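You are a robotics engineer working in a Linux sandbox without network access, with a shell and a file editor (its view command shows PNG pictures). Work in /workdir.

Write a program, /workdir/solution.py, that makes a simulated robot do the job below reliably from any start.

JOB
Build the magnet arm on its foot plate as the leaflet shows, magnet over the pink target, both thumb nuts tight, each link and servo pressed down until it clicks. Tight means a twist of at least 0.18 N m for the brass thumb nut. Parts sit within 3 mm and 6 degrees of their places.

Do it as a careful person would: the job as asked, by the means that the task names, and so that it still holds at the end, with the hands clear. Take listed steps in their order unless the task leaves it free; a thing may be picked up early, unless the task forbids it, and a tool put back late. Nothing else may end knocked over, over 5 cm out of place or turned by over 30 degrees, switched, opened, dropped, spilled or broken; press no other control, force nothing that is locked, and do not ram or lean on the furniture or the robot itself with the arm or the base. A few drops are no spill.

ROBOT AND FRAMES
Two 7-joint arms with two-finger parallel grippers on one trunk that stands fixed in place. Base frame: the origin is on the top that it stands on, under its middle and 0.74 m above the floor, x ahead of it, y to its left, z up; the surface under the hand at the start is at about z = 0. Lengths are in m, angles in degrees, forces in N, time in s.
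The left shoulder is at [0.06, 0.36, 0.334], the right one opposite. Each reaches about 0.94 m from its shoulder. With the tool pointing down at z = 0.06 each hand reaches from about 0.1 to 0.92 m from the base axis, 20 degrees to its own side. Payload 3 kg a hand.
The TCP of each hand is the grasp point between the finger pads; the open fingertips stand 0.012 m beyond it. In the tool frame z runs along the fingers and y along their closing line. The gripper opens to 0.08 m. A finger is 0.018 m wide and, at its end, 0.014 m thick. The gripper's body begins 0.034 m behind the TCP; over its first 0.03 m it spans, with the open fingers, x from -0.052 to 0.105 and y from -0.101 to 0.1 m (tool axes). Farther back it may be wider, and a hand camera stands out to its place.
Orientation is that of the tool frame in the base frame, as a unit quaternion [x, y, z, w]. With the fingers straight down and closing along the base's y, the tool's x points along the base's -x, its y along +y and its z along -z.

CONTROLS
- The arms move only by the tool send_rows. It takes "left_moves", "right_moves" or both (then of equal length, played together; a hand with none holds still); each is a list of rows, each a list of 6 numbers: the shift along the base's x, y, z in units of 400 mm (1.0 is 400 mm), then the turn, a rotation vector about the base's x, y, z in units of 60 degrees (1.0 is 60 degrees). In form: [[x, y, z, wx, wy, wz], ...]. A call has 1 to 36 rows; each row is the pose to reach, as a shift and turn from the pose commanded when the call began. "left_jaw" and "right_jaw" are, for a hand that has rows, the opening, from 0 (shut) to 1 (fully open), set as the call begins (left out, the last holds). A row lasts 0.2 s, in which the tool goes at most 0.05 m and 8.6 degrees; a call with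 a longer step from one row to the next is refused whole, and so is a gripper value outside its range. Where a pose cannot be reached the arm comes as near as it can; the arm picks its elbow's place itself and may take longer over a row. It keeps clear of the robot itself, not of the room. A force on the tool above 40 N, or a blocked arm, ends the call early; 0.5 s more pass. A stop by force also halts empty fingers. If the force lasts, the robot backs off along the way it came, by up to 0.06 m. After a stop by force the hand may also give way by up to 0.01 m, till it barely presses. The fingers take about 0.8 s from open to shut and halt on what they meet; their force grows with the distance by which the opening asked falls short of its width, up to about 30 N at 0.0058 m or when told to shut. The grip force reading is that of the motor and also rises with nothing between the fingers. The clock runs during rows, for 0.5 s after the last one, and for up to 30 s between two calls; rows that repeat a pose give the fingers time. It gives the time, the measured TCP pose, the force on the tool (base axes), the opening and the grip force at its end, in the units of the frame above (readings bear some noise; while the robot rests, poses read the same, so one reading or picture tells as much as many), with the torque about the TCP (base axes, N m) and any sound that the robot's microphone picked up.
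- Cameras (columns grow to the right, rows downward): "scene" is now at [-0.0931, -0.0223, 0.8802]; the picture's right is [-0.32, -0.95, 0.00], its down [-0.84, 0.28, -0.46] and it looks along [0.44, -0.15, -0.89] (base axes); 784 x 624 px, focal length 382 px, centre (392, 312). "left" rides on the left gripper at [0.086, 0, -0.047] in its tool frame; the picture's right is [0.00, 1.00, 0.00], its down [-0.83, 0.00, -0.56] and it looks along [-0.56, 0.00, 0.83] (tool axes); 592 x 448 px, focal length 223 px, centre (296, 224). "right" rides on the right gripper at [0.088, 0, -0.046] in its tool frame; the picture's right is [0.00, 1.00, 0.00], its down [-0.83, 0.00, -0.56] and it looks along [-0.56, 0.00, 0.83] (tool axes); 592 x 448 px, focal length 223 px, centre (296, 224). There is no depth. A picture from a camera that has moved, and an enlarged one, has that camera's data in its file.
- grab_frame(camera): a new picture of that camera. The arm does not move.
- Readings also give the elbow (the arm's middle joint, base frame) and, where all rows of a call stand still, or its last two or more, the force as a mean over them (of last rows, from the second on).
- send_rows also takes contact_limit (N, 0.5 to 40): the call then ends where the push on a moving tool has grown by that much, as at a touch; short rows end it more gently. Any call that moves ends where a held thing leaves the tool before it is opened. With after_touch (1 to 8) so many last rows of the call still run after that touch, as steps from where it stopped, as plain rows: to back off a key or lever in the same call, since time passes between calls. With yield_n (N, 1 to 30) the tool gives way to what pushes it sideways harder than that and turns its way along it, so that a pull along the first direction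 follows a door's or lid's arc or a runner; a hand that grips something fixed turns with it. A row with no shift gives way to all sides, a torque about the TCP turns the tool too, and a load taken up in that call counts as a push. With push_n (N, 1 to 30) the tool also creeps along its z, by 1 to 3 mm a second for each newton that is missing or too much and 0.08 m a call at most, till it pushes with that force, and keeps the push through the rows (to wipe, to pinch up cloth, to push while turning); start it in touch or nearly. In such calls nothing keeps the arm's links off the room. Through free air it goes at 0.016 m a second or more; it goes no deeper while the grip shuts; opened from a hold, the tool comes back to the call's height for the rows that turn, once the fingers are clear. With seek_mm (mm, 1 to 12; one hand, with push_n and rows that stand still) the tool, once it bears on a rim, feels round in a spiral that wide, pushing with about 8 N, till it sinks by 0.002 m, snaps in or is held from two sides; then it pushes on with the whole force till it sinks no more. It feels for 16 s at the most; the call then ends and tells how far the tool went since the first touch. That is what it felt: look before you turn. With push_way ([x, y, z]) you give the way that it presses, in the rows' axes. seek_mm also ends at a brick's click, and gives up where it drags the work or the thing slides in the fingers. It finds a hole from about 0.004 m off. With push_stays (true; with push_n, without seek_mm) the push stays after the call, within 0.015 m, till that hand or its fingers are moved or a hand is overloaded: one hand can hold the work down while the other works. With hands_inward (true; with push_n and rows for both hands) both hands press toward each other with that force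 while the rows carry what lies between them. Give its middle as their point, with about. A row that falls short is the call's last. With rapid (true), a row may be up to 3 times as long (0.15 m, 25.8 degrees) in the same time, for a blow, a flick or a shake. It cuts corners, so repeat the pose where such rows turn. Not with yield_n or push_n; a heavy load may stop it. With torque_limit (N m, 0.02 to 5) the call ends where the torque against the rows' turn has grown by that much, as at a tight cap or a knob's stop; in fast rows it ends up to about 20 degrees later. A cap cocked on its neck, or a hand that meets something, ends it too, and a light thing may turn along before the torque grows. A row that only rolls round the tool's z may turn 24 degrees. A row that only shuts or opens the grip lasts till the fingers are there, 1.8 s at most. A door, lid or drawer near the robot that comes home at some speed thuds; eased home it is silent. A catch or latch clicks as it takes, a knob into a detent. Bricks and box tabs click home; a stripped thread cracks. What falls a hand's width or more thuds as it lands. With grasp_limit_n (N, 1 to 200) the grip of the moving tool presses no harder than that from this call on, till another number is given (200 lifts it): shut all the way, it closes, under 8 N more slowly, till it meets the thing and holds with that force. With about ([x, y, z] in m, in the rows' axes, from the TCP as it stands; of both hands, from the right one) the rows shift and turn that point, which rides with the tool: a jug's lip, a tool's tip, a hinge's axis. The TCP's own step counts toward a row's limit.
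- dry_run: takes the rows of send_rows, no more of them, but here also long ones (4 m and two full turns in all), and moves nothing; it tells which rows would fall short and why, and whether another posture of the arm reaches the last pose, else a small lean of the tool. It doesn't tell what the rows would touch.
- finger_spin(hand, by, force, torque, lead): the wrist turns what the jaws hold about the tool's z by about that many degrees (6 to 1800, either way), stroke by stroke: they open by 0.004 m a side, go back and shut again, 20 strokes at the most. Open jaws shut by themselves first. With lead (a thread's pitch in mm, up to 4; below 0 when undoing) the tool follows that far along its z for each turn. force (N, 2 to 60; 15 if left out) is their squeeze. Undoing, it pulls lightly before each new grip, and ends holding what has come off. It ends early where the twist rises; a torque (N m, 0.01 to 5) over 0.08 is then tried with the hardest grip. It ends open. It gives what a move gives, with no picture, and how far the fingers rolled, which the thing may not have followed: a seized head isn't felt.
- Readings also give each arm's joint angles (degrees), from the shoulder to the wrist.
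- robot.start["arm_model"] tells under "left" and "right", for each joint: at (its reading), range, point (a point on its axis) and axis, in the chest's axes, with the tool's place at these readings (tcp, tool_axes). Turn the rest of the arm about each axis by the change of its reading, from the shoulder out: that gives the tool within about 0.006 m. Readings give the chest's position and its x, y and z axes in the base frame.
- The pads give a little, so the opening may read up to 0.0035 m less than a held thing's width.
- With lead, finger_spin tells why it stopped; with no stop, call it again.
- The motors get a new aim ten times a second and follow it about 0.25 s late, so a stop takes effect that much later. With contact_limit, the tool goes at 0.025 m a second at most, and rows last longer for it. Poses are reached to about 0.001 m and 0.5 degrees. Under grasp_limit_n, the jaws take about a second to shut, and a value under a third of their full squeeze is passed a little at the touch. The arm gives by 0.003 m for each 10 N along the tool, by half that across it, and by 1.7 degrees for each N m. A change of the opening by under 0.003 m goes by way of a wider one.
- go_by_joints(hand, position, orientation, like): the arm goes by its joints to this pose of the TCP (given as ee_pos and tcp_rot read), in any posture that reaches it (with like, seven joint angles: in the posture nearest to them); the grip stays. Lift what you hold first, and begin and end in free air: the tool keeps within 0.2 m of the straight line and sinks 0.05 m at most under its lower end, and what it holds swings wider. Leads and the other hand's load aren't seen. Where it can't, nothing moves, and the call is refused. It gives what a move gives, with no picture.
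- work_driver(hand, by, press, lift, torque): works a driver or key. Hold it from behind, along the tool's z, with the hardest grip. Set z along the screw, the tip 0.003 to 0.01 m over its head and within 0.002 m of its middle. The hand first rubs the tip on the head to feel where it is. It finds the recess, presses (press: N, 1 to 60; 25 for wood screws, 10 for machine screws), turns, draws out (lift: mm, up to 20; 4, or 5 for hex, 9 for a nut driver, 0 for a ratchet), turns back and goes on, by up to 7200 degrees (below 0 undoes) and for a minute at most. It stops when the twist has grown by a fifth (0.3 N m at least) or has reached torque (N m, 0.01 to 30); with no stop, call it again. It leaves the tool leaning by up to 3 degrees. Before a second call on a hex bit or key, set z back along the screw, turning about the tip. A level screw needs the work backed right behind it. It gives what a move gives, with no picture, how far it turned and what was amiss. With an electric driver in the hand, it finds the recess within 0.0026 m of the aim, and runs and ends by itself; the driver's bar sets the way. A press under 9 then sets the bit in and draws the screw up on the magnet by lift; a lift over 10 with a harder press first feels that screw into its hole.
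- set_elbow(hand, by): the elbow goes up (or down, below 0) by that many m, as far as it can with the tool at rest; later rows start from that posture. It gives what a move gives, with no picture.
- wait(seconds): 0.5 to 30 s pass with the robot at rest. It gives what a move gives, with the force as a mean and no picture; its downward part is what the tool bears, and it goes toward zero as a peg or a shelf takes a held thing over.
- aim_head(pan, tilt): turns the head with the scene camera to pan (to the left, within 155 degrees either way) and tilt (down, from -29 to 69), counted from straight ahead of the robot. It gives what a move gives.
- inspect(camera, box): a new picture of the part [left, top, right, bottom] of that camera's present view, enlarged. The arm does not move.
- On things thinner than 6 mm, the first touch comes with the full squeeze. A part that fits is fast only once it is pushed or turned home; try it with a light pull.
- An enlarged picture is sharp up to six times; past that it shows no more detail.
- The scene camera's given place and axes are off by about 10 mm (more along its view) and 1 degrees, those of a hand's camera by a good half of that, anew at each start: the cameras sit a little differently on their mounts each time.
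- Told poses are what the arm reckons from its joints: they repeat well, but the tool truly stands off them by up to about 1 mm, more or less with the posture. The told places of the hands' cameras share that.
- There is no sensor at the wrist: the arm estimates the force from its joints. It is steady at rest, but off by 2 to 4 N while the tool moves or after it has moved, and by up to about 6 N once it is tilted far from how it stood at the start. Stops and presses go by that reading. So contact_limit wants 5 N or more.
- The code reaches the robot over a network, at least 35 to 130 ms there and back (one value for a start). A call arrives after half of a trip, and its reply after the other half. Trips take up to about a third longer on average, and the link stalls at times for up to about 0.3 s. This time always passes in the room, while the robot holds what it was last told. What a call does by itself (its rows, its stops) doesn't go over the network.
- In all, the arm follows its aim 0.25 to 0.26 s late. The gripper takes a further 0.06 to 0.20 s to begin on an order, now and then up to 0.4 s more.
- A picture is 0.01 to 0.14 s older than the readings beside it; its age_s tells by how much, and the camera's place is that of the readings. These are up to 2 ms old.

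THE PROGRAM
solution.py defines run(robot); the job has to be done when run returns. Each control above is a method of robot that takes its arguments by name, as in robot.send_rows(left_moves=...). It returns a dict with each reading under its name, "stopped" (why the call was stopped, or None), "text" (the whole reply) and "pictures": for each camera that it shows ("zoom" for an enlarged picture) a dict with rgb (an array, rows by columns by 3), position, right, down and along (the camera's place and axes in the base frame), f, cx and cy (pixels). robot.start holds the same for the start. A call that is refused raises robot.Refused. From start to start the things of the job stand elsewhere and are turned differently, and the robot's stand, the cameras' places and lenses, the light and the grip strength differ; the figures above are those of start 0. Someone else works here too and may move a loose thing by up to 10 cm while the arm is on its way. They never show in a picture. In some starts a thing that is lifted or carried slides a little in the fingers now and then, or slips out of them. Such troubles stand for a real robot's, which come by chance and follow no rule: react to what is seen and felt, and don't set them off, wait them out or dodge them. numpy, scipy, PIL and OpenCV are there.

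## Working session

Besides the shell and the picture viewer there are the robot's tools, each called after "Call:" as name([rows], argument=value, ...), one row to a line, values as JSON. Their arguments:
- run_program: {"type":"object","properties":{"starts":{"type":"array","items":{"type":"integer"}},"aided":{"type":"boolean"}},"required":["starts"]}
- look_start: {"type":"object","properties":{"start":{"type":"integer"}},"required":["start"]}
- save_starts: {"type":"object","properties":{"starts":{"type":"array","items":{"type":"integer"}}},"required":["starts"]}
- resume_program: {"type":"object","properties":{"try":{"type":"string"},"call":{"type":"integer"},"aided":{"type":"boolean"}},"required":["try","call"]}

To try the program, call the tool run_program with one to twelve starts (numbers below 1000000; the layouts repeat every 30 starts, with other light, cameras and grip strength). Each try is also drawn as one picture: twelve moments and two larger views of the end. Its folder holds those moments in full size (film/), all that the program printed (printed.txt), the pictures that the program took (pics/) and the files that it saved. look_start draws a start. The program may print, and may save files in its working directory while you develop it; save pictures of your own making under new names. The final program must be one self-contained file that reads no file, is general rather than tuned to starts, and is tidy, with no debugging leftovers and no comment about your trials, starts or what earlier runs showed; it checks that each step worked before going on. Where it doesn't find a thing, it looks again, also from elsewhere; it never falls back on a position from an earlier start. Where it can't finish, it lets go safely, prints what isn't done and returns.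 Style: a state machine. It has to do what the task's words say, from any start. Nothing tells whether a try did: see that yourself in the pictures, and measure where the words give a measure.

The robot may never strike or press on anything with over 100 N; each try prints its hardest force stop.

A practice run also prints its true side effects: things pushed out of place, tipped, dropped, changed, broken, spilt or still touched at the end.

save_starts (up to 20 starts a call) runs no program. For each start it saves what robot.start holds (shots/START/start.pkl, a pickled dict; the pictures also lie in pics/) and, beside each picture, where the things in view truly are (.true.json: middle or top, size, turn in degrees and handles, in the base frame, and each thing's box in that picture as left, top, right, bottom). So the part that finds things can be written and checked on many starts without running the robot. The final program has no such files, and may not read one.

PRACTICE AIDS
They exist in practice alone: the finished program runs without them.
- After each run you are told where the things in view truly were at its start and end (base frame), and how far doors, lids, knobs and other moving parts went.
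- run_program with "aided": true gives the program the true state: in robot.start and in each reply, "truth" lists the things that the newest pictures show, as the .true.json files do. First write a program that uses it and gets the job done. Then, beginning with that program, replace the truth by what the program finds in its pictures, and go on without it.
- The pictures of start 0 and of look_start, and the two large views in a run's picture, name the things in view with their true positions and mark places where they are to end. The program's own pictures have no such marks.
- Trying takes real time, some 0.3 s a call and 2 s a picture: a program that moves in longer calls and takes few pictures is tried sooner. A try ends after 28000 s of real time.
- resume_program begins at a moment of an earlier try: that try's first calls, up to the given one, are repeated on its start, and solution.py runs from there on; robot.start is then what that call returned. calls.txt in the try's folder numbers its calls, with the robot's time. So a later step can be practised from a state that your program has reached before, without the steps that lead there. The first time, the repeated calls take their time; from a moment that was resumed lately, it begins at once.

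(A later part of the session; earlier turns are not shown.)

```bash
cd /workdir; cat src/h_*.py src/i_*.py
```

```text
# ---------------------------------------------------------------- keeping clear of things

def box_room(points, radii, boxes):
    """The least distance between some spheres and some boxes, below zero where they overlap."""
    beyond = np.maximum(boxes[:, :1] - points, points - boxes[:, 1:])
    distance = np.linalg.norm(np.maximum(beyond, 0), axis=2) + np.minimum(beyond.max(2), 0)
    return (distance - radii).min(initial=0.1)


def gripper_room(pose, opening, balls):
    """The least distance between the gripper and some spheres."""
    local, radii = carry(inverse(pose), balls[:, :3]), balls[:, 3]
    local[:, 1] = np.abs(local[:, 1])
    close = (np.abs(local) - radii[:, None] < (0.13, 0.125, 0.32)).all(1) & (local[:, 2] - radii < 0.035)
    return box_room(local[close], radii[close], gripper_boxes(opening))


def table_room(pose, opening):
    """How well the gripper clears the table. Its fingertips may come nearer than the rest of it."""
    boxes = gripper_boxes(opening) * [[[1, 0, 1], [1, 1, 1]]]
    boxes[:, 0, 1] = -boxes[:, 1, 1]
    lowest = pose[2, 3] + (boxes * pose[2, :3]).min(1).sum(1)
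    return min(4 * lowest[0] - 2 * MM, lowest[1:].min() - MM)


def lift_of(kind):
    """How far a thing is first lifted straight up. The core has to leave its block."""
    return 0.06 if kind is CORE else 0.025


@dataclass
class Access:
    """How an arm makes a straight stroke: how awkward that is, and its pose and posture at the far end."""
    cost: float
    far: np.ndarray
    joints: np.ndarray


class Space:
    """Spheres on everything that one arm has to keep clear of while the other is parked, and the side wall.
    The robot itself keeps a hand KEEP_OUT away from both arms. `least` is the room that a stroke must leave."""

    def __init__(self, arm, obstacles, wall, least):
        self.arm, self.kinematics, self.wall, self.least, self.known = arm, arm.kinematics, wall, least, {}
        arms = np.r_[arm.rig.feet, arm_links(arm.rig.other(arm).kinematics, PARKED)]
        self.robot = np.r_[MAST, arms + (0, 0, 0, KEEP_OUT)]
        self.spheres = np.r_[obstacles, self.robot]
        self.slack = np.r_[np.zeros(len(obstacles) + len(MAST)), np.full(len(arms), KEEP_OUT)]
        self.tree = cKDTree(obstacles[obstacles[:, 2] > 0.02, :3])

    def hand_room(self, pose, opening, load=None):
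        """How far the gripper and its load stay from the things, the table and the wall."""
        body = carry(pose, [(x, y, z) for x in (-0.05, 0.07) for y in (-0.1, 0.1) for z in (-0.11, 0)])
        room = min(table_room(pose, opening), body[:, 1].min() - self.wall - 0.02)
        if room < self.least:
            return room
        apart = self.spheres[:, :3] - carry(pose, (0, 0, -0.09))
        near = np.einsum("ij,ij->i", apart, apart) < (0.24 + self.spheres[:, 3]) ** 2
        balls = self.spheres[near]
        room = min(room, gripper_room(pose, opening, balls))
        if load:
            shape, place = load.kind.shape, pose @ load.pose
            room = min(room, carry(place, shape.corners)[:, 2].min(), box_room(
                carry(inverse(place), balls[:, :3]), balls[:, 3] - self.slack[near], np.array([[shape.low, shape.high]])))
        return room

    def arm_room(self, joints):
        """For many postures: how far the arm from elbow to wrist stays from the things, the table and the wall."""
        points, radii = forearm_balls(*self.kinematics.chain(joints)[:2])
        things = self.tree.query(points, distance_upper_bound=0.15)[0] - 0.008
        robot = (cdist(points.reshape(-1, 3), self.robot[:, :3]) - self.robot[:, 3]).min(1).reshape(things.shape)
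        room = np.minimum(np.minimum(things, robot), np.minimum(points[..., 2], points[..., 1] - self.wall - 0.015))
        return (room - radii).min(1)

    def strain(self, joints):
        """How near postures are to the ends of their joints' ranges, or how twisted; infinite if out of range."""
        margin = np.minimum(joints - self.kinematics.low, self.kinematics.high - joints)
        cost = (np.maximum(0, 12 - margin) ** 2).sum(1) / 12 + np.maximum(0, 50 - joints[:, 3]) / 2
        cost += np.abs(joints[:, [0, 2, 4]]) @ (0.01, 0.03, 0.04) + np.maximum(0, np.abs(joints[:, 4]) - 90) / 10
        return np.where(margin.min(1) > 2, cost, np.inf)

    def awkwardness(self, joints):
        """The strain of postures with what their lack of room adds; infinite where they cannot be taken."""
        room, elbow_height = self.arm_room(joints), self.kinematics.chain(joints)[0][:, 3, 2]
        cost = self.strain(joints) + 30 * np.maximum(0, 0.45 - elbow_height) + 400 * np.maximum(0, 0.02 - room)
        return np.where(room > 0, cost, np.inf)

    def postures(self, pose, like=None):
        """The postures that reach a pose with room to spare, the best first, and how awkward each is."""
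        joints = self.kinematics.postures(pose)
        extra = np.zeros(len(joints)) if like is None else 0.15 * np.abs(joints - like).max(1)
        wanted = np.argsort(self.strain(joints) + extra)[:80]
        cost = self.awkwardness(joints[wanted]) + extra[wanted] if len(wanted) else extra
        order = np.argsort(cost)[:np.isfinite(cost).sum()]
        return joints[wanted][order], cost[order]

    def nearest_posture(self, pose, like):
        return next(iter(self.postures(pose, like)[0]), None)

    def can_glide(self, pose):
        """Whether the arm has room at the end of a straight stroke from where it is."""
        return self.arm_room(self.kinematics.glide(self.arm.joints, pose)[0])[0] > -3 * MM

    def access(self, near, far, opening):
        """The best way to make the straight stroke between two tool poses, or None."""
        key = np.round(np.r_[near, far] * 2000).astype(int).tobytes(), opening
            self.known[key] = self.work_out_access(near, far, opening)

    def work_out_access(self, near, far, opening):
        room = 1.0
        for share in (0, 0.25, 0.6, 1):
            room = min(room, self.hand_room(near + share * (far - near), opening))
            if room < self.least:
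                return None
        at_near, cost = (found[:48:2] for found in self.postures(near))
        if not len(at_near):
            return None
        at_far, arrived = self.kinematics.glide(at_near, far)
        cost = np.where(arrived, cost + 0.5 * self.awkwardness(at_far), np.inf)
        cost += np.maximum(0, np.abs(at_far - at_near).max(1) - 15) / 4
        if not np.isfinite(cost).any():
            return None
        return Access(cost.min() + max(0, 8 - room / MM) ** 2 / 8, far, at_far[cost.argmin()])

    def approach(self, pose, opening):
        """The stroke to a grip: along the fingers if there is room for that, else from straight above; or None."""
        for far in backed(pose, 0.09), raised(pose, 0.08), backed(pose, 0.05):
            access = self.access(pose, far, opening)
            if access or self.hand_room(pose, opening) < self.least:
                return access
        return None

    def way_is_clear(self, first, last):
        """Whether the joint-wise straight way between two postures has room, the more the farther from its ends."""
        count = 5 + int((np.abs(last - first) * (1, 1, 0.7, 0.8, 0.4, 0.5, 0.3)).max() / 2)
        joints = np.linspace(first, last, count)[1:-1]
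        poses = self.kinematics.chain(joints)[2]
        from_ends = np.minimum(*(np.linalg.norm(poses[:, :3, 3] - poses[k, :3, 3], axis=1) for k in (0, -1)))
        wanted = np.minimum(0.02, 0.003 + 0.2 * from_ends)
        return (self.arm_room(joints) > wanted - 0.012).all() and all(
            self.hand_room(poses[k], self.arm.width, self.arm.load) > wanted[k] for k in np.argsort(-from_ends))

    def climb(self, pose, height, opening, load):
        """The corners of a clear way from a pose up by some height, if need be with a step aside first; or None."""
        asides = [far * turn("z", yaw)[:3, 0] + 0.02 * UP
                  for far in (0.04, 0.09) for yaw in (180, 135, 225, 90, 270, 45, 315, 0)]
        for aside in [np.zeros(3), -0.05 * pose[:3, 2]] + asides:
            foot = frame(aside) @ pose
            poses = [raised(foot, rise) for rise in np.linspace(0, height, 2 + int(height / 0.03))[1:]]
            if aside.any():
                poses += [frame(share * aside) @ pose for share in (0.3, 0.65, 1)]
            if all(self.hand_room(at, opening, load) > self.least + MM for at in poses):
                return [foot] * int(aside.any()) + [raised(foot, height)]
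        return None

    def can_lift(self, pose, grip, kind):
        load = Load(kind, inverse(grip.pose), grip.width)
        return self.climb(raised(pose, lift_of(kind)), 0.22, grip.width, load) is not None

    def exits(self, pose, joints):
        """Clear straight ways up from a pose and posture, ever higher: their corners and their last postures."""
        found = [([pose], joints)]
        for height in (0.04, 0.08, 0.12, 0.17, 0.22, 0.28, 0.35):
            corners = self.climb(pose, height, self.arm.width, self.arm.load)
            if not corners:
                break
            top, arrived = self.kinematics.glide(found[-1][1], corners[-1])
            if not arrived[0] or self.awkwardness(top)[0] == np.inf or np.abs(top - joints).max() > 60:
                break
            found.append(([pose] + corners, top[0]))
        return found

    def ways(self, goal, joints):
        """Clear ways to a pose and posture, the low and direct ones first: corners up, postures, corners down."""
        ups, downs = self.exits(self.arm.pose, self.arm.joints), self.exits(goal, joints)
        for (up, first), (down, last) in sorted(product(ups, downs), key=lambda pair: sum(
                corners[-1][2, 3] ** 2 + 0.004 * len(corners) for corners, _ in pair)):
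            if self.way_is_clear(first, last):
                yield up[1:], [last], down[::-1]
        middle = (self.arm.joints + joints) / 2
        for z, x, y in product((0.25, 0.37, 0.5), (0.38, 0.27), (0.15, -0.05, 0.33)):
            place = (x, y * SIDES[self.arm.name], z)
            via = self.nearest_posture(tool_down(place, heading(self.kinematics.pose(middle))), middle)
            if via is not None:
                up = next((way for way in ups if self.way_is_clear(way[1], via)), None)
                down = up and next((way for way in downs if self.way_is_clear(via, way[1])), None)
                if down:
                    yield up[0][1:], [via, down[1]], down[0][::-1]

    def follow(self, up, postures, down):
        """Goes along a way, and tells False if the arm has left it so far that it has to be planned anew."""
        arm = self.arm
        for pose in up:
            arm.glide(pose)
        for last in postures:
            if not self.way_is_clear(arm.joints, last):
                return False
            hops = np.linspace(arm.joints, last, 1 + math.ceil(max(np.abs(last - arm.joints)[:6].max(), 1) / 45))[1:]
            poses = self.kinematics.chain(hops)[2]
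            if last is postures[-1]:
                poses[-1] = down[0]
            for hop, pose in zip(hops, poses):
                arm.swing(hop, pose)
        for pose in down[1:]:
            arm.glide(pose)
        return True

    def travel(self, goal, joints):
        """Takes the hand to a pose and posture: up, across by the joints, and down, all clear of the things."""
        arm, passed_over = self.arm, 0
        if gap(arm.pose, goal)[0] < 0.02 and np.abs(arm.joints - joints).max() < 15:
            return arm.glide(goal, 0.1)
        for attempt in range(7):
            way = next(islice(self.ways(goal, joints), passed_over, None), None)
            if not way:
                break
            try:
                if self.follow(*way):
                    return None
            except Refusal:
                passed_over += 1 + attempt
        raise Trouble(f"there is no clear way for the {arm.name} arm")

    def park(self):
        if not self.arm.parked:
            self.travel(self.kinematics.pose(PARKED), PARKED)


# ---------------------------------------------------------------- finding things on the table

def ramp(values, zero, one):
    return np.clip((values - zero) / (one - zero), 0, 1)


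def grown(mask, cells):
    disc = cv2.getStructuringElement(cv2.MORPH_ELLIPSE, (2 * cells + 1,) * 2)
    return cv2.dilate(mask.astype(np.uint8), disc) > 0


class Ground:
    """A picture laid flat on the table: log brightness, redness and yellowness for each cell."""

    CELL = 2 * MM
    X, Y = np.arange(-0.06, 0.8, CELL), np.arange(-0.95, 0.8, CELL)
    PLACES = np.stack(np.broadcast_arrays(X[:, None], Y, 0.0), -1)

    def __init__(self, view, robot_spheres):
        self.view, self.pixels = view, view.pixels(self.PLACES).astype(np.float32)
        self.seen = view.shows(self.pixels) & ~self.behind((), robot_spheres)
        red, green, blue = np.moveaxis(np.log(sample(view.smooth, self.pixels) + 4), -1, 0)
        self.tone = np.stack([green, red - green, green - blue], -1)
        self.free = self.odd = self.likeness = None

    def behind(self, things, spheres=()):
        return sample(self.view.covered(things, spheres), self.pixels) > 0

    def flat(self, points):
        """Where the rays through some points meet the table."""
        eye = self.view.eye
        return eye[:2] + (points[..., :2] - eye[:2]) * eye[2] / np.maximum(eye[2] - points[..., 2:], 0.01)

    def cells(self, points):
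        cells = np.round((self.flat(points) - self.PLACES[0, 0, :2]) / self.CELL).astype(int)
        return np.clip(cells[..., 0], 0, len(self.X) - 1), np.clip(cells[..., 1], 0, len(self.Y) - 1)

    def step(self, axis, near, far):
        """How much the tone changes across each cell, between the two bands `near` to `far` metres from it."""
        kernel = np.zeros(2 * round(far / self.CELL) + 1)
        count = round((far - near) / self.CELL)
        kernel[:count], kernel[-count:] = -1 / count, 1 / count
        return np.nan_to_num(correlate1d(np.where(self.seen[..., None], self.tone, np.nan), kernel, axis))

    def leaflets(self):
        """The leaflets, by their lower edges, where wood gives way to paper."""
        change = self.step(0, 0.002, 0.014)
        edge = ramp(-change[..., 2], 0, 0.1) + ramp(change[..., 0], -0.1, 0.2) * ramp(-change[..., 2], 0, 0.04)
        width = round((CARD.shape.high[0] - CARD.shape.low[0]) / self.CELL)
        fronts, found = np.flatnonzero((self.X > 0.4) & (self.X < 0.66)), []
        across = np.arange(-width // 2, width // 2)
        while True:
            best = (1.1, None)
            for yaw in np.arange(-15, 15.1, 1):
                kernel = np.zeros((width + 1, width + 1), np.float32)
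                kernel[width // 2 - np.round(across * math.tan(math.radians(yaw))).astype(int), across + width // 2] = 1
                votes = cv2.filter2D(edge, -1, kernel / width, borderType=cv2.BORDER_CONSTANT)[fronts]
                i, j = np.unravel_index(votes.argmax(), votes.shape)
                if votes[i, j] > best[0]:
                    best = (votes[i, j], Thing(CARD, frame(self.PLACES[fronts[i], j]) @ turn("z", yaw - 90)))
            if best[1] is None:
                return found
            found.append(best[1])
            best[1].score = best[0]  #D
            edge[grown(self.behind(found[-1:]), 10)] = 0

    def right_edge(self, leaflets):
        """Where the table meets the side wall: the wood's yellow ends there."""
        change = np.clip(self.step(1, 0.0, 0.02)[..., 2], -0.12, 0.12) * ~grown(self.behind(leaflets), 14)
        votes = change[(self.X > 0.25) & (self.X < 0.7)].mean(0) * (self.Y < -0.3)
        if votes.max() < 0.025:
            raise Trouble("the table's right edge is not to be seen")
        self.votes = votes.max()  #D
        return self.Y[votes.argmax()]

    def read_paints(self, wall, known):
        """Compares each cell with the bare wood around it. `free` cells are table not hidden by known things."""
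        table = (self.X[:, None] > -0.04) & (self.X[:, None] < 0.72) & (self.Y > wall + 0.005)
        self.free = self.seen & table & ~grown(self.behind(known), 2)
        if self.free.sum() < 500:
            raise Trouble("the picture shows too little of the table")
        wood = np.median(self.tone[self.free & (self.Y < max(0.4, self.Y[self.free.any(0)][0] + 0.2))], 0)
        for limits in ((0.9, 0.07, 0.1), (0.35, 0.04, 0.06), (0.2, 0.03, 0.035)):
            bare = (self.free & (np.abs(self.tone - wood) < limits).all(-1))[::5, ::5, None].astype(np.float32)
            sums = np.dstack([self.tone[::5, ::5] * bare, bare])
            sums = cv2.GaussianBlur(sums, (0, 0), 3.5) + 0.05 * cv2.GaussianBlur(sums, (0, 0), 12) + 1e-4 * sums.mean((0, 1))
            wood = cv2.resize(sums[..., :3] / sums[..., 3:], self.seen.shape[::-1])
        light, red, yellow = np.moveaxis(self.tone - wood, -1, 0)
        pale = ramp(-0.6 * red - yellow, 0.03, 0.11) * ramp(-red, 0.4, 0.25) * ramp(red, 0.15, 0.05)
        black = ramp(-light, 0.45, 0.8) * ramp(np.abs(red), 0.5, 0.3) * ramp(yellow, 0.5, 0.25)
        glare = ramp(light, 0.05, 0.2) * ramp(-red, 0.05, 0.1) * ramp(yellow, -0.08, 0.0)
        paints = {
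            "black": black,
            "grey": pale * ramp(-light, 1.2, 0.8),
            "white": pale,
            "steel": np.maximum(np.maximum(pale, black), ramp(light, 0.15, 0.3)),
            "red": ramp(red, 0.15, 0.45),
            "pink": ramp(red, 0.05, 0.2) * ramp(-yellow, 0.08, 0.2),
            "blue": ramp(-red, 0.2, 0.4) * ramp(-yellow, 0.2, 0.4),
            "yellow": np.maximum(ramp(yellow, 0.12, 0.4) * ramp(np.abs(red), 0.55, 0.35), glare),
        }
        self.odd = np.maximum(np.max(list(paints.values()), 0), ramp(-red, 0.2, 0.4)) > 0.6
        paints["wood"] = (0.55 + 0.25 * ramp(yellow, 0.0, 0.06)) * ~self.odd
        self.likeness = {paint: np.where(self.seen, 2 * value - 1, 0).astype(np.float32)
                         for paint, value in paints.items()}

    def patches(self, kind):
        """The cells of each patch of a kind's paint that could be a thing of that kind, likeliest first."""
        painted = (self.likeness[kind.paint] > 0) & grown(self.free, 12)
        count, labels = cv2.connectedComponents(grown(painted, 2).astype(np.uint8))
        area = (kind.shape.paints == kind.paint).sum() / 4
        whole, free = (np.bincount(labels[cells], minlength=count) for cells in (painted, painted & self.free))
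        misfit = np.abs(np.log(np.maximum(free, 1) / area))
        wanted = (free > 0.3 * whole) & (free > 0.08 * area)
        return [self.PLACES[labels == k] for k in np.argsort(misfit) if k and wanted[k]]

    def silhouette(self, shape, pose):
        """The skin points of a shape that the camera sees, about 3 mm apart, and their paints."""
        points = carry(pose, shape.skin)
        order = np.argsort(-points[:, 2])
        front = order[thinned(self.flat(points[order]), 3 * MM)]
        return points[front], shape.paints[front]

    def agreement(self, points, paints):
        """How well the cells behind painted points (... x n x 3) match their paints, from -1 to 1."""
        rows, columns = self.cells(points)
        total = weights = 0.0
        for paint in set(paints):
            chosen = paints == paint
            weight = math.sqrt(chosen.sum()) * (0.3 if paint == "wood" else 1)
            total = total + weight * self.likeness[paint][rows[..., chosen], columns[..., chosen]].mean(-1)
            weights += weight
        return total / weights

    def spill(self, thing):
        """How much of the free table just around a thing has the thing's own paint."""
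        inside = self.behind([thing])
        around = grown(inside, 5) & ~grown(inside, 2) & self.free
        return (self.likeness[thing.kind.paint][around] > 0).sum() / max(around.sum(), 1)

    def guesses(self, kind, rest, patch):
        """For each heading of a resting thing: how well it can be laid over a patch, and the pose for that."""
        patch = patch[thinned(patch, max(2.9 * MM, math.sqrt(len(patch) / 250) * self.CELL))]
        eye, whole = self.view.eye, 360 / kind.folds if rest[2, 2] ** 2 > 0.999 else 360
        own = carry(rest, kind.shape.skin[kind.shape.paints == kind.paint].mean(0))
        start = eye + (patch.mean(0) - eye) * (1 - own[2] / eye[2])
        for yaw in np.arange(0, whole, whole / math.ceil(math.radians(whole) * kind.shape.radius / (8 * MM))):
            pose = frame(start * (1, 1, 0)) @ turn("z", yaw) @ frame(-own * (1, 1, 0)) @ rest
            points, paints = self.silhouette(kind.shape, pose)
            main = points[paints == kind.paint]
            if len(main) < 3:
                continue
            key = main[np.linalg.norm(self.flat(main) - self.flat(main).mean(0), axis=1).argmin()]
            shifts = (eye + (patch - eye) * (1 - key[2] / eye[2]) - key) * (1, 1, 0)
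            some = np.concatenate([np.flatnonzero(paints == paint)[::1 + (paints == paint).sum() // 120]
                                   for paint in set(paints)])
            values = self.agreement(points[some] + shifts[:, None], paints[some])
            best = values > values.max() - 0.03
            middle = np.linalg.norm(shifts[best] - shifts[best].mean(0), axis=1).argmin()
            yield values.max(), frame(shifts[best][middle]) @ pose
```

```bash
cd /workdir; cat src/j_*.py src/k_*.py
```

```text
# ---------------------------------------------------------------- what is where

class Scene:
    """What the robot knows of the table. `built` follows STEPS, so it begins with the plate."""

    def __init__(self):
        self.wall = -math.inf
        self.leaflets, self.built, self.loose = [], [], []
        self.clutter = np.zeros((0, 4))
        self.bare = np.zeros(Ground.PLACES.shape[:2], bool)

    @property
    def things(self):
        return self.leaflets + self.built + self.loose

    def missing(self):
        """The kinds of the parts that are still needed and whose place is not known."""
        kinds = [step.kind for step in STEPS[len(self.built):]]
        for thing in self.loose:
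            if thing.kind in kinds:
                kinds.remove(thing.kind)
        return kinds

    def forget(self, thing):
        self.loose = [other for other in self.loose if other is not thing]

    def seat(self, number):
        """Where the part of a step is to stand."""
        step = STEPS[number]
        return (self.built[step.on].pose if step.on < len(self.built) else self.seat(step.on)) @ step.seat

    def step_of(self, thing):
        return next((n for n in range(len(self.built), len(STEPS)) if STEPS[n].kind is thing.kind), len(STEPS))

    def obstacles(self, without=(), until=0):
        """Spheres on everything in the way, as it will stand when the step `until` is due."""
        tower = self.built + [Thing(STEPS[n].kind, self.seat(n)) for n in range(len(self.built), until)]
        loose = [thing for thing in self.loose if thing not in without and self.step_of(thing) >= until]
        groups = (tower[1:], 0.0), (tower[:1] + loose, 2.5 * MM), (self.leaflets, 10 * MM)
        return np.concatenate([self.clutter] + [spheres(carry(thing.pose, thing.shape.cloud), margin)
                                                for things, margin in groups for thing in things])

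    def space(self, arm, without=(), until=0, least=-MM):
        return Space(arm, self.obstacles(without, until), self.wall, least)


def resting_prior(kind, pose, shift=6):
    """How far a thing that rests on the table may be from a guess of its pose."""
    if kind is PLATE:
        return stiffness(pose, (15, 15, 15), (1, 1, 4))
    return stiffness(pose, (shift, shift, 1), (0.5, 0.5, 8 if kind.folds < 360 or pose[2, 2] ** 2 < 0.9 else 0.01))


@dataclass
class Sighting:
    """A camera's told pose, and the plate's pose as fitted in that camera's frame."""
    told: np.ndarray
    seen: np.ndarray
    weight: np.ndarray


def reconcile(sightings, plate, plate_spread):
    """The correction of a camera's pose, and the plate's pose, that agree best with some sightings."""
    floor = np.diag(np.repeat([0.3 * MM, math.radians(0.08)], 3) ** 2)
    roots = [np.linalg.cholesky(np.linalg.inv(np.linalg.inv(seen.weight + np.eye(6)) + floor)).T for seen in sightings]
    spread = np.r_[np.full(3, 0.01), np.full(3, 0.02), plate_spread * np.array([1, 1, 0.03, 0.4, 0.4, 4])]

    def misfit(x):
        back = inverse(plate @ twist(x[6:]))
        return np.concatenate([root @ untwist(back @ seen.told @ twist(x[:6]) @ seen.seen)
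                               for root, seen in zip(roots, sightings)] + [x / spread])

    best = least_squares(misfit, np.zeros(12), x_scale=0.001)
    DEV[0].log("reconcile", best.x * 1000, round(best.cost, 1))  #D
    return twist(best.x[:6]), level(plate @ twist(best.x[6:] * (1, 1, 0, 1, 1, 1)))


class Finder:
    """Finds things in pictures and enters them in the scene."""

    ORDER = (YELLOW_LINK, RED_LINK, BRACKET, BASE_SERVO, SHOULDER_SERVO, ELBOW_SERVO, TURNTABLE, COIL, NUT, CORE)
    FROM_AFAR = {CORE: CORE_IN_BLOCK, NUT: PLAIN_NUT}
    COLUMNS = Ground.PLACES[::5, ::5, None] + np.arange(0.01, 0.12, 0.012)[:, None] * UP

    def __init__(self, rig, scene):
        self.rig, self.scene = rig, scene
        self.empty, self.taken = np.zeros((2, *self.COLUMNS.shape[:3]), bool)

    def landmarks(self, view):
        """Finds the leaflets and the side wall in a wide picture."""
        ground = Ground(view, self.rig.body())
        self.scene.leaflets = ground.leaflets()
        self.scene.wall = ground.right_edge(self.scene.leaflets)
        DEV[0].log("landmarks", [(l.pose[:2, 3], heading(l.pose)) for l in self.scene.leaflets], self.scene.wall)  #D

    def strips(self, first):
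        """Enlarged pictures of the head's camera across the table, beginning near y = first."""
        for y in sorted(np.arange(self.scene.wall + 0.15, 0.5, 0.27), key=lambda y: abs(y - first)):
            yield self.rig.head.look(np.array([(x, y + side, 0) for x in (0.03, 0.53) for side in (-0.2, 0.2)]))

    def ground(self, camera, view):
        ground = Ground(view, self.rig.body())
        ground.read_paints(self.scene.wall, self.scene.things + camera.blinkers())
        return ground

    def identify(self, camera, ground, kind, rests=(np.eye(4),)):
        """An enlarged picture of a thing of this kind that a ground shows, and its fit there; or None."""
        blockers, options = self.scene.things + camera.blinkers(), []
        least = 0.0 if kind in (PLATE, CORE_IN_BLOCK) else 0.3
        for patch in ground.patches(kind)[:6]:
            guesses = [sorted(ground.guesses(kind, rest, patch), key=lambda guess: -guess[0]) for rest in rests]
            top = max((found[0][0] for found in guesses if found), default=-1)
            if top > least:
                options.append((top, [pose for found in guesses for value, pose in found[:14] if value > top - 0.25]))
        for top, poses in sorted(options, key=lambda option: -option[0])[:3]:
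            view = camera.look(np.concatenate([carry(pose, kind.shape.corners) for pose in poses]), 0.01)
            fit = best_fit(view, kind, poses, 0.008 if kind is PLATE else 0.006, partial(resting_prior, kind),
                           blockers, 500)
            paint = ground.agreement(*ground.silhouette(kind.shape, fit.pose))
            spill = ground.spill(Thing(kind, fit.pose))
            DEV[0].found(camera, view, kind, fit, top=top, paint=paint, spill=spill)  #D
            if fit.score - spill > 0.47 and (kind is PLATE or paint > max(least, top - 0.3)):
                return view, fit
        return None

    def scan(self, camera, view):
        """Looks for the missing parts in one picture, and notes where else it shows the table to be bare or taken."""
        scene, ground = self.scene, self.ground(camera, view)
        for kind in sorted(scene.missing(), key=self.ORDER.index):
            found = self.identify(camera, ground, self.FROM_AFAR.get(kind, kind))
            if found:
                pose = found[1].pose
                things = [Thing(kind, pose)]
                if kind is CORE:
                    scene.loose = [thing for thing in scene.loose if thing.kind is not BLOCK]
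                    things = [Thing(BLOCK, pose), Thing(CORE, raised(pose, 4 * MM))]
                scene.loose += things
                ground.free &= ~grown(ground.behind(things), 3)
                apart = np.linalg.norm(scene.clutter[:, :2] - things[0].middle[:2], axis=1)
                scene.clutter = scene.clutter[apart > things[0].shape.radius + 0.01]
        scene.bare |= ground.free & ~ground.odd
        cells, odd = ground.cells(self.COLUMNS), grown(cv2.erode(ground.odd.astype(np.uint8), np.ones((5, 5))), 5)
        self.empty |= (ground.free & ~odd)[cells]
        self.taken |= (ground.free & odd & ~grown(ground.behind(scene.things), 8))[cells]

    def map_clutter(self):
        """Enters all else that stands on the table, as columns that no picture looks through."""
        points = self.COLUMNS[np.logical_and.accumulate(~self.empty & self.taken[..., :1], axis=2)]
        known = np.r_[self.scene.obstacles(), MAST, self.rig.feet]
        distance, nearest = cKDTree(known[:, :2]).query(points[:, :2])
        self.scene.clutter = spheres(points[distance > known[nearest, 3] + 0.015], 0.008)

    def blockers(self, camera, thing):
        held = [camera.held] if camera.load else []
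        return [other for other in self.scene.things if other is not thing] + held + camera.blinkers()

    def refit(self, camera, view, thing, reach, turns=(0,)):
        """The best fit of a loose thing near its known pose, also tried turned about its middle."""
        guesses = [frame(thing.middle) @ turn("z", yaw) @ frame(-thing.middle) @ thing.pose for yaw in turns]
        return best_fit(view, thing.kind, guesses, reach, partial(resting_prior, thing.kind),
                        self.blockers(camera, thing))

    def drop_the_moved(self, camera, view):
        """Forgets the loose parts that a picture should show plainly and does not."""
        for thing in self.scene.loose:
            points = carry(thing.pose, thing.shape.cloud)
            plain = view.shows(view.pixels(points)) & ~hidden_by(self.blockers(camera, thing), points, view.eye)
            if thing.kind not in (BLOCK, CORE) and plain.mean() > 0.85 and view.scale(thing.middle) > 700:
                fit = self.refit(camera, view, thing, 0.005)
                DEV[0].found(camera, view, thing.kind, fit, neighbour=1)  #D
                if fit.score < 0.33:
                    self.scene.forget(thing)


# ---------------------------------------------------------------- choosing hands, grips and places

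@dataclass
class Plan:
    """A hand takes a thing to a goal: the seat of a step, or (with no step) a place on the table."""
    thing: Thing
    arm: Arm
    grip: Grip
    goal: np.ndarray
    step: Step | None
    cost: float
    retreat: np.ndarray | None = None

    @property
    def hover(self):
        """How high over its goal the thing is looked at."""
        return hover_over(self.step)


def hover_over(step):
    return max(0.06, step.depth * MM + 0.03) if step else 0.04


class Planner:
    """Decides what to move next. Plans that went wrong are liked less from then on."""

    def __init__(self, rig, scene):
        self.rig, self.scene = rig, scene
        self.setbacks = Counter()

    def spaces(self, without, until=0):
        return [self.scene.space(arm, without, until, 0.5 * MM) for arm in self.rig.arms]

    def dislike(self, plan):
        self.setbacks[plan.arm, plan.grip] += 6
        self.setbacks[plan.arm, plan.thing.kind] += 2

    def picks(self, thing, spaces, bound, to_seat=False):
        """The ways to pick a thing up, each with its cost, as long as one could still cost less than bound()."""
        for grip in sorted(thing.kind.grips, key=lambda grip: grip.cost):
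            if grip.cost > bound():
                return
            pose = thing.pose @ grip.pose
            for space in spaces if grip.seats or not to_seat else ():
                access = space.approach(pose, grip.opening)
                if access and space.can_lift(pose, grip, thing.kind):
                    setbacks = self.setbacks[space.arm, grip] + self.setbacks[space.arm, thing.kind]
                    yield space, grip, grip.cost + access.cost + setbacks

    def pick_cost(self, thing, until=0, without=()):
        least = math.inf
        for *_, cost in self.picks(thing, self.spaces([thing, *without], until), lambda: least - 8):
            least = min(least, cost)
        return least

    def transfer(self, thing, goals, step, spaces):
        """The best plan that takes a thing to one of some goals, or None."""
        best = None
        for space, grip, cost in self.picks(thing, spaces, lambda: best.cost - 9 if best else math.inf, bool(step)):
            for goal in goals:
                pose = goal @ grip.pose
                access = space.access(pose, raised(pose, hover_over(step)), grip.opening)
                if access and (not best or cost + access.cost < best.cost):
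                    best = Plan(thing, space.arm, grip, goal, step, cost + access.cost)
        return best

    def install(self, thing, without=()):
        """The best plan that takes a thing straight to its seat when its step is due, or None."""
        number = self.scene.step_of(thing)
        step, seats = STEPS[number], thing.kind.alike(self.scene.seat(number))
        spaces = self.spaces([thing, *without], number)
        if step.finish is Finish.TIGHTEN:
            grip = thing.kind.grips[0]
            if min(spaces[0].hand_room(seat @ grip.pose, grip.width + 8 * MM) for seat in seats) < MM:
                return None
        return self.transfer(thing, seats, step, spaces)

    def clearings(self, thing):
        """Places on the bare table for a thing: roomy, near it, and apart from each other."""
        obstacles = np.r_[self.scene.obstacles([thing]), self.scene.obstacles([thing], len(STEPS)), MAST, self.rig.feet]
        taken = (~grown(self.scene.bare, 12) | (Ground.X[:, None] < 0.06)).astype(np.uint8)
        for x, y, _, radius in obstacles[obstacles[:, 2] < 0.3]:
            cv2.circle(taken, (round((y - Ground.Y[0]) / Ground.CELL), round((x - Ground.X[0]) / Ground.CELL)),
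                       math.ceil(radius / Ground.CELL), 1, -1)
        room = cv2.distanceTransform(1 - taken, cv2.DIST_L2, 5)[::10, ::10] * Ground.CELL - thing.shape.radius
        places = Ground.PLACES[::10, ::10][room > 0.01]
        cost = -np.minimum(room[room > 0.01], 0.09) + 0.06 * np.linalg.norm(places - thing.middle, axis=1)
        chosen = [thing.middle]
        for place in places[np.argsort(cost)]:
            if len(chosen) <= 12 and min(math.dist(place[:2], other[:2]) for other in chosen) > 0.05:
                chosen.append(place)
        return chosen[1:]

    def relocation(self, thing):
        """A plan that moves a thing to a clearing from which it can go straight to its seat, or None."""
        if thing.kind in (BLOCK, CORE) or self.pick_cost(thing) == math.inf:
            return None
        spaces = self.spaces([thing])
        for place in self.clearings(thing):
            goals = [frame(place) @ turn("z", heading(thing.pose) + yaw) for yaw in range(0, 360, 30)]
            for _ in range(3):
                plan = self.transfer(thing, goals, None, spaces)
                if not plan:
                    break
                if self.install(Thing(thing.kind, plan.goal), [thing]):
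                    return plan
                goals = [goal for goal in goals if 45 < gap(goal, plan.goal)[1] < 135]
        return None

    def make_room_for(self, thing):
        """A plan that moves a part which is in the way of a thing or of its seat, or None."""
        seat = self.scene.seat(self.scene.step_of(thing))[:2, 3]
        near = [other for other in self.scene.loose if other is not thing and other.kind not in (BLOCK, CORE)
                and min(math.dist(other.middle[:2], place) for place in (thing.middle[:2], seat)) < 0.2]
        stuck = self.pick_cost(thing) == math.inf
        for group in [[other] for other in near] + [near]:
            if self.pick_cost(thing, 0, group) < math.inf if stuck else self.install(thing, group):
                plan = next(filter(None, map(self.relocation, group)), None)
                if plan:
                    return plan
        return None

    def rescue(self):
        """A plan that moves a part which the growing arm would soon put out of reach, or None."""
        for thing in self.scene.loose:
            number = self.scene.step_of(thing)
            if len(self.scene.built) < number < len(STEPS):
                later = self.pick_cost(thing, number)
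                if later > 18 and self.pick_cost(thing) < later - 6:
                    plan = self.relocation(thing)
                    if plan:
                        return plan
        return None

    def next_plan(self):
        kind = STEPS[len(self.scene.built)].kind
        due = [thing for thing in self.scene.loose if thing.kind is kind]
        if not due:
            raise Trouble(f"the {kind.name} is not to be found")
        plan = (self.rescue() or min(filter(None, map(self.install, due)), key=lambda plan: plan.cost, default=None)
                or next(filter(None, map(self.relocation, due)), None)
                or next(filter(None, map(self.make_room_for, due)), None))
        if not plan:
            raise Trouble(f"no hand can bring the {kind.name} to its seat")
        return plan
```

```bash
cd /workdir; cat src/l_*.py
```

```text
# ---------------------------------------------------------------- the job

PITCH = 0.8 * MM
TIGHT = 0.22


class State(Enum):
    SURVEY = auto()
    CALIBRATE = auto()
    SEARCH = auto()
    CHOOSE = auto()
    APPROACH = auto()
    GRASP = auto()
    ALIGN = auto()
    SET_DOWN = auto()
    INSERT = auto()
    PRESS = auto()
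    TIGHTEN = auto()
    RELEASE = auto()
    RECOVER = auto()
    INSPECT = auto()
    GIVE_UP = auto()
    DONE = auto()


class Job:
    """The state machine. Each state is the method of that name and returns the next state."""

    PATIENCE = 15

    def __init__(self, robot):
        self.rig, self.scene = Rig(robot), Scene()
        self.finder, self.planner = Finder(self.rig, self.scene), Planner(self.rig, self.scene)
        self.uncalibrated, self.head_sighting, self.mapped = list(self.rig.arms), None, False
        self.plan, self.focus, self.plate_headings = None, np.zeros(3), {}
        self.troubles, self.last_trouble = Counter(), None
        self.clicks_before, self.tries = 0, 0

    def run(self, state=State.SURVEY):
        while state is not State.DONE:
            DEV[0].state(self, state)  #D
            try:
                state = getattr(self, state.name.lower())()
            except Trouble as trouble:
                DEV[0].log("TROUBLE", trouble)  #D
                self.last_trouble = trouble
                self.troubles[len(self.scene.built)] += 1
                state = State.RECOVER if self.troubles[len(self.scene.built)] <= self.PATIENCE else State.GIVE_UP

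    def free_space(self, arm, without=()):
        """Parks the other arm and gives the space that this one may move in."""
        self.scene.space(self.rig.other(arm)).park()
        return self.scene.space(arm, without)

    def park_both(self):
        for arm in self.rig.arms:
            self.scene.space(arm).park()

    # ---- getting to know the table

    def survey(self):
        """Takes the arms out of the head's view and finds the leaflets, the wall and the foot plate."""
        head = self.rig.head
        for arm in self.rig.arms:
            if not arm.parked:
                arm.glide(raised(arm.pose, 0.08))
        self.park_both()
        head.aim((0, -15, 15)[self.troubles[0] % 3], 62)
        self.finder.landmarks(head.lens)
        for strip in self.finder.strips(-0.1):
            found = self.finder.identify(head, self.finder.ground(head, strip), PLATE)
            if found:
                view, fit = found
                self.head_sighting = Sighting(view.told, inverse(view.pose) @ fit.pose, fit.weight)
                place = view.eye + (fit.pose[:3, 3] - view.eye) * view.eye[2] / (view.eye[2] - fit.pose[2, 3])
                self.scene.built = [Thing(PLATE, level(frame(place, fit.pose[:3, :3])))]
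                return State.CALIBRATE
        raise Trouble("the foot plate is not to be seen")

    def calibrate(self):
        """Finds how a hand's camera sits on its mount, from pictures of the plate while the wrist turns."""
        arm, plate = self.uncalibrated[0], self.scene.built[0]
        space, sightings, guess = self.free_space(arm), [], plate.pose
        along = 0.05 + SIDES[arm.name] * (0.02 + 0.02 * (self.troubles[1] % 3))
        for farther, wrist in ((0.09, -45), (0, -45), (0, 75), (0, -165)):
            spot = carry(guess, (along + SIDES[arm.name] * farther, 0, 0.16))
            joints = space.nearest_posture(tool_down(spot, 180), PARKED)
            if joints is None:
                continue
            joints[6] = wrist
            space.travel(arm.kinematics.pose(joints), joints)
            view = arm.look(plate.corners, 0.02)
            for shifts in [(0, 0)], product((-0.015, 0, 0.015), (-0.012, 0.012)):
                fit = best_fit(view, PLATE, [plate.pose @ frame((x, y, 0)) for x, y in shifts], 0.012,
                               lambda pose: stiffness(pose, (15, 15, 15), (2, 2, 3)), arm.blinkers())
                if fit.score > 0.62:
                    break
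            DEV[0].found(arm, view, PLATE, fit)  #D
            if fit.score > 0.55:
                sightings.append(Sighting(view.told, inverse(view.pose) @ fit.pose, fit.weight))
                first = len(self.uncalibrated) == len(self.rig.arms)
                arm.correction, plate.pose = reconcile(sightings, guess, 0.015 if first else 0.004)
        if len(sightings) < 3:
            raise Trouble(f"the {arm.name} camera does not show the foot plate well")
        self.uncalibrated.remove(arm)
        self.plate_headings[arm] = heading(plate.pose)
        if self.uncalibrated:
            return State.CALIBRATE
        head = self.rig.head
        head.correction = reconcile([self.head_sighting], plate.pose, 0.0005)[0]
        self.park_both()
        self.finder.landmarks(head.look())
        self.focus = plate.middle
        return State.SEARCH

    def look_out(self, spot, facing):
        """Brings a hand's camera over the table to look at a spot, and returns that arm or None."""
        options = []
        for space in self.planner.spaces(()):
            for yaw in facing + np.arange(-150, 181, 30):
                pose = tool_down(spot + 0.38 * UP, yaw) @ frame((0.14, 0, 0))
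                joints, cost = space.postures(pose)
                if len(joints) and space.hand_room(pose, 0.08) > 0.03:
                    options.append((cost.min() + abs(yaw - facing) / 12, space, pose, joints[cost.argmin()]))
        if not options:
            return None
        _, space, pose, joints = min(options, key=lambda option: option[0])
        self.free_space(space.arm).travel(pose, joints)
        space.arm.jaws(0.08)
        return space.arm

    def views(self):
        """Cameras with their pictures of the table: first the head's, then the hands' from more and more places."""
        self.park_both()
        for strip in self.finder.strips(self.focus[1]):
            yield self.rig.head, strip
        spots = [np.array([x, y, 0]) for x in (0.14, 0.36) for y in np.arange(self.scene.wall + 0.14, 0.5, 0.22)]
        rounds = [(self.focus * (0, 1, 0) + (0.3, 0.13 * side, 0), 25 * side) for side in SIDES.values()]
        rounds += [(spot, facing) for facing in (0, 180) for spot in sorted(spots, key=lambda s: math.dist(s, self.focus))]
        for spot, facing in rounds:
            arm = self.look_out(spot, facing)
            if arm:
                yield arm, arm.look()

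    def search(self):
        """Looks until all parts are found. The first time it also maps what else stands on the table."""
        if self.scene.missing() or not self.mapped:
            hand_views = 0
            for camera, view in self.views():
                self.finder.scan(camera, view)
                hand_views += camera is not self.rig.head
                if not self.scene.missing() and (self.mapped or hand_views >= 2):
                    break
        if not self.mapped:
            self.finder.map_clutter()
            self.mapped = True
        return State.CHOOSE

    # ---- moving one part

    def choose(self):
        if len(self.scene.built) == len(STEPS):
            return State.INSPECT
        self.plan = None
        self.plan, self.tries = self.planner.next_plan(), 0
        self.focus = self.plan.thing.middle
        DEV[0].plan(self.plan)  #D
        return State.APPROACH

    def pick_access(self, space):
        pose = self.plan.thing.pose @ self.plan.grip.pose
        access = space.approach(pose, self.plan.grip.opening)
        if not access:
            raise Trouble(f"there is no room to grasp the {self.plan.thing.kind.name}")
        return pose, access

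    def locate(self, view, reach, turns=(0,)):
        """Measures the planned thing's pose anew."""
        thing = self.plan.thing
        fit = self.finder.refit(self.plan.arm, view, thing, reach, turns)
        DEV[0].found(self.plan.arm, view, thing.kind, fit)  #D
        if fit.score < 0.4:
            self.scene.forget(thing)
            raise Trouble(f"the {thing.kind.name} is not where it was")
        thing.pose = fit.pose

    def approach(self):
        """Brings the open hand over the thing, making sure that it and its neighbours are still there."""
        arm, thing, grip = self.plan.arm, self.plan.thing, self.plan.grip
        self.free_space(arm)
        pose, access = self.pick_access(self.scene.space(arm, [thing]))
        arm.jaws(grip.opening)
        self.scene.space(arm).travel(access.far, access.joints)
        known = len(self.scene.loose)
        self.finder.drop_the_moved(arm, arm.look())
        if len(self.scene.loose) < known:
            raise Trouble("something on the table has been moved")
        turns = {CORE: (0, 30), NUT: (0,), COIL: (0,)}.get(thing.kind, range(0, 360 // thing.kind.folds, 90))
        self.locate(arm.look(thing.corners, 0.015), 0.006, turns)
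        if gap(pose, thing.pose @ grip.pose)[1] > 20:
            return State.CHOOSE
        pose, access = self.pick_access(self.scene.space(arm, [thing]))
        if not (self.scene.space(arm, [thing]).can_glide(pose) and arm.can_reach(pose)):
            raise Trouble(f"the {arm.name} hand cannot get to the {thing.kind.name} this way")
        self.plan.retreat = unit(access.far[:3, 3] - pose[:3, 3])
        arm.glide(frame(0.04 * self.plan.retreat) @ pose, 0.1)
        self.locate(arm.look(thing.corners, 0.008), 0.003)
        return State.GRASP

    def grasp(self):
        arm, thing, grip = self.plan.arm, self.plan.thing, self.plan.grip
        pose = thing.pose @ grip.pose
        arm.glide(frame(0.032 * self.plan.retreat) @ pose, 0.1)
        arm.shift(arm.way_to(pose), 0.025, contact_limit=9)
        DEV[0].pose("down", arm, pose)  #D
        self.scene.forget(thing)
        if gap(arm.pose, pose)[0] > 3 * MM:
            raise Trouble(f"the fingers met something over the {thing.kind.name}")
        arm.jaws(0)
        DEV[0].pose("shut", arm, pose, grip.width)  #D
        if not -2.5 * MM < arm.width - grip.width < 1.5 * MM:
            raise Trouble(f"the fingers did not close well on the {thing.kind.name}")
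        arm.load = Load(thing.kind, inverse(grip.pose), grip.width)
        arm.shift(lift_of(thing.kind) * UP, 0.06)
        return State.ALIGN

    def sight_line(self, space, pose):
        """The tool pose over the goal, and its posture, from which the camera sees most of the seat."""
        arm, step, options = self.plan.arm, self.plan.step, []
        for x, y in ((0, 0), (-25, 0), (0, 35), (0, -35), (-25, 35), (-25, -35))[:6 if step else 1]:
            look = raised(pose, self.plan.hover)
            look[:2, 3] += (pose[:2, :2] @ (x, y)) * MM
            access = space.access(pose, look, arm.width)
            if access and space.hand_room(look, arm.width, arm.load) > 5 * MM:
                seen = 1.0
                if step:
                    parent, eye = self.scene.built[step.on], (look @ arm.mount)[:3, 3]
                    points = carry(parent.pose, parent.shape.seen_from(carry(inverse(parent.pose), eye), 3)[1])
                    points = points[np.linalg.norm(points - self.mouth, axis=1) < 0.05]
                    blockers = arm.blinkers(look) + [Thing(arm.load.kind, look @ arm.load.pose)]
                    seen = 1 - hidden_by(blockers, points, eye).mean()
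                options.append((access.cost / 50 + math.hypot(x, y) / 500 - seen, look, access.joints))
        if not options:
            raise Trouble(f"the {arm.name} hand cannot reach the goal with this grip")
        DEV[0].log("sight", [round(o[0], 2) for o in options])  #D
        return min(options, key=lambda option: option[0])[1:]

    @property
    def mouth(self):
        """Where the held part's foot stands when it first meets its seat."""
        return self.plan.goal[:3, 3] + self.plan.step.depth * MM * UP

    def measure_load(self, view):
        """Measures how the part lies in the fingers, also if it has slid or swung between the pads."""
        arm, kind = self.plan.arm, self.plan.arm.load.kind

        def fit_with(swings, reach, slide, swing):
            spread = np.array([0.4, swing, 0.5])
            if kind is NUT:
                spread = np.maximum(spread, 6 * np.abs(arm.load.pose[:3, 2]))
            guesses = [arm.pose @ turn("y", angle) @ arm.load.pose for angle in swings]
            return best_fit(view, kind, guesses, reach, lambda pose: stiffness(
                pose, (slide, 1, slide), spread, arm.pose[:3, :3], kind.folds == 360), arm.blinkers())

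        fit = fit_with([0], 0.003, 1.5, 0.4)
        for enough, *search in (0.8, [0], 0.004, 4, 4), (0.55, [0, -10, 10, -22, 22], 0.01, 8, 8):
            if fit.score < enough:
                slid = fit_with(*search)
                fit = slid if slid.score > fit.score + 0.05 else fit
        DEV[0].found(arm, view, kind, fit, moved=untwist(inverse(arm.pose) @ fit.pose @ inverse(arm.load.pose)) * 1000)  #D
        if fit.score < 0.35:
            raise Trouble(f"the {kind.name} is not to be made out in the hand")
        arm.load.pose = inverse(arm.pose) @ fit.pose

    def measure_built(self, arm, view, thing, reach=0.003):
        """The fit of a part that should stand in its seat."""
        spin = {NUT: 8, CORE: 8}.get(thing.kind, 1.2)
        prior = partial(stiffness, shift=(2, 2, 1.5), tilt=(0.3, 0.3, spin), spinless=thing.kind is COIL)
        fit = best_fit(view, thing.kind, [thing.pose], reach, prior, self.finder.blockers(arm, thing))
        DEV[0].found(arm, view, thing.kind, fit, moved=untwist(inverse(thing.pose) @ fit.pose) * 1000)  #D
        return fit

    def measure_seat(self, view):
        """Measures the part that the held one goes onto, and moves the goal with it. On the upright of the arm
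        the joints' play is used to keep the arm pointing along the plate."""
        arm, step = self.plan.arm, self.plan.step
        parent = self.scene.built[step.on]
        fit = self.measure_built(arm, view, parent)
        if fit.score < 0.35:
            raise Trouble(f"the {parent.kind.name} is not to be made out")
        pose = level(fit.pose)
        if step.finish is Finish.CLICK and parent.kind is not YELLOW_LINK:
            pose = pose @ turn("z", np.clip((self.plate_headings[arm] - heading(pose) + 90) % 180 - 90, -0.5, 0.5))
        self.plan.goal = min(step.kind.alike(pose @ step.seat), key=lambda seat: gap(seat, self.plan.goal)[1])

    def tool_at_goal(self):
        return self.plan.goal @ inverse(self.plan.arm.load.pose)

    def align(self):
        """Carries the part over its goal and measures both in one picture."""
        arm, step = self.plan.arm, self.plan.step
        space = self.scene.space(arm)
        self.tries += 1
        space.travel(*self.sight_line(space, self.tool_at_goal()))
        points = arm.held.corners
        if step:
            near = self.scene.built[step.on].corners
            points = np.r_[points, near[np.linalg.norm(near - self.mouth, axis=1) < 0.075]]
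        view = arm.look(points, 0.01)
        self.measure_load(view)
        if not step:
            return State.SET_DOWN
        self.measure_seat(view)
        return State.INSERT

    def let_go(self):
        arm = self.plan.arm
        arm.load = None
        arm.jaws(self.plan.grip.opening)
        arm.glide(raised(arm.pose, 0.05), 0.08)

    def set_down(self):
        arm, pose = self.plan.arm, self.tool_at_goal()
        arm.glide(raised(pose, 0.012), 0.08)
        arm.shift(arm.way_to(raised(pose, -2 * MM)), 0.015, contact_limit=6)
        DEV[0].pose("set", arm, pose)  #D
        thing = Thing(arm.load.kind, frame(arm.held.pose[:3, 3] * (1, 1, 0)) @ turn("z", heading(arm.held.pose)))
        if arm.held.pose[2, 3] > 4 * MM:
            raise Trouble(f"the {thing.kind.name} met something over the table")
        self.let_go()
        self.scene.loose.append(thing)
        self.plan.thing = thing
        self.locate(arm.look(thing.corners, 0.01), 0.004)
        return State.CHOOSE

    def height(self):
        """How far the held part still stands over its goal."""
        return self.plan.arm.held.pose[2, 3] - self.plan.goal[2, 3]

    def insert(self):
        """Lowers the part into its seat, feeling for the way in where it bears on the rim."""
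        arm, step = self.plan.arm, self.plan.step
        depth = step.depth * MM
        arm.glide(raised(self.tool_at_goal(), self.plan.hover), 0.1)
        arm.glide(raised(self.tool_at_goal(), depth + 0.008), 0.08)
        self.measure_load(arm.look(arm.held.corners, 0.008))
        over = raised(self.tool_at_goal(), depth + 0.003)
        arm.glide(over, 0.05)
        arm.trim(over, arm.load.pose[:3, 3])
        DEV[0].seat("over", self)  #D
        self.clicks_before = self.rig.clicks
        stopped = arm.shift(-0.009 * UP, 0.008, contact_limit=6)
        DEV[0].seat("mouth", self)  #D
        if stopped and self.height() > depth - 2.5 * MM:
            arm.stay(2, push_n=8, seek_mm=3, push_way=[0, 0, -1])
            DEV[0].seat("seek", self)  #D
            if self.height() > depth - 2.5 * MM:
                raise Trouble(f"the {step.kind.name} does not find its way in")
        if step.finish is Finish.TIGHTEN:
            return State.TIGHTEN
        if self.height() > MM:
            arm.shift(-(self.height() + 3 * MM) * UP, 0.02, contact_limit=6)
            DEV[0].seat("slide", self)  #D
        return State.PRESS

    def clicked(self):
        return self.rig.clicks > self.clicks_before

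    def press(self):
        """Presses the part home. Where no click is heard, a light pull tells whether it is fast all the same."""
        arm, step = self.plan.arm, self.plan.step
        if step.finish is Finish.CLICK:
            for share in (0.4, 0.7, 1):
                if not self.clicked():
                    arm.stay(6, push_n=share * step.force, push_way=[0, 0, -1])
                    DEV[0].seat(f"push{share}", self)  #D
            if not self.clicked() and (self.height() > 2 * MM or not arm.shift(6 * MM * UP, 0.005, contact_limit=5)):
                raise Trouble(f"the {step.kind.name} does not click")
        elif self.height() > 1.5 * MM or step.kind is BASE_SERVO:
            arm.stay(8, push_n=step.force, push_way=[0, 0, -1])
            DEV[0].seat("push", self)  #D
            if self.height() > 2.5 * MM:
                raise Trouble(f"the {step.kind.name} does not go all the way in")
        return State.RELEASE

    def tighten(self):
        """Screws the nut down with strokes of the wrist, until it holds the twist again with a fresh grip."""
        arm, grip = self.plan.arm, self.plan.grip
        arm.load, centre, bitten = None, arm.pose[:3, 3], False
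        seated = (self.plan.goal @ grip.pose)[2, 3]
        for _ in range(20):
            if bitten and "torque" in arm.roll(20, 1.5, torque_limit=TIGHT):
                DEV[0].pose("tight", arm, arm.pose)  #D
                return State.RELEASE
            room = arm.wrist_room()[0]
            bitten = "torque" in arm.roll(max(10, room), sink=0.7 * MM, torque_limit=TIGHT)
            centre[2] = max(seated, centre[2] - PITCH * (room - arm.wrist_room()[0]) / 360)
            DEV[0].pose("stroke", arm, tool_down(centre, heading(arm.pose)), room - arm.wrist_room()[0], arm.joints)  #D
            arm.jaws(grip.width + 5 * MM)
            arm.roll(-max(10, arm.wrist_room()[1]))
            arm.glide(tool_down(centre, heading(arm.pose)), 0.05)
            arm.jaws(0)
            if abs(arm.width - grip.width) > 2.5 * MM:
                raise Trouble("the fingers have lost the nut")
        raise Trouble("the nut does not get tight")

    def release(self):
        """Lets go and looks whether the part sits in its seat."""
        arm, step = self.plan.arm, self.plan.step
        thing = Thing(step.kind, arm.held.pose if step.kind is CORE else self.plan.goal)
        self.let_go()
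        fit = self.measure_built(arm, arm.look(thing.corners, 0.01), thing)
        if fit.score < 0.35 or gap(fit.pose, self.plan.goal)[0] > 3 * MM:
            DEV[0].log("TROUBLE", "release check")  #D
        self.scene.built.append(Thing(step.kind, self.scene.seat(len(self.scene.built))))
        return State.CHOOSE

    # ---- trouble, and the end

    def recover(self):
        """Backs out of whatever went wrong and goes on from where things stand."""
        plan = self.plan
        if plan and plan.arm.load:
            if math.dist(plan.arm.held.pose[:2, 3], plan.goal[:2, 3]) < 0.02 and self.height() < plan.hover:
                plan.arm.shift((plan.hover - self.height()) * UP, 0.04)
            if self.tries >= 3:
                self.planner.dislike(plan)
                self.plan, self.tries = replace(plan, goal=plan.thing.pose, step=None), 0
            return State.ALIGN
        if plan:
            self.plan = None
            self.planner.dislike(plan)
            if not plan.arm.parked:
                plan.arm.jaws(max(plan.arm.width, plan.grip.opening))
                plan.arm.shift(plan.arm.way_to(backed(plan.arm.pose, 0.05)), 0.08)
        if not self.scene.built:
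            return State.SURVEY
        return State.CALIBRATE if self.uncalibrated else State.SEARCH

    def inspect(self):
        self.park_both()
        print("The magnet arm is built.")
        return State.DONE

    def give_up(self):
        print(f"Stopped because {self.last_trouble}.")
        print("Not done: " + ", ".join(step.kind.name for step in STEPS[max(1, len(self.scene.built)):]))
        return State.DONE


def run(robot):
    Job(robot).run()
```

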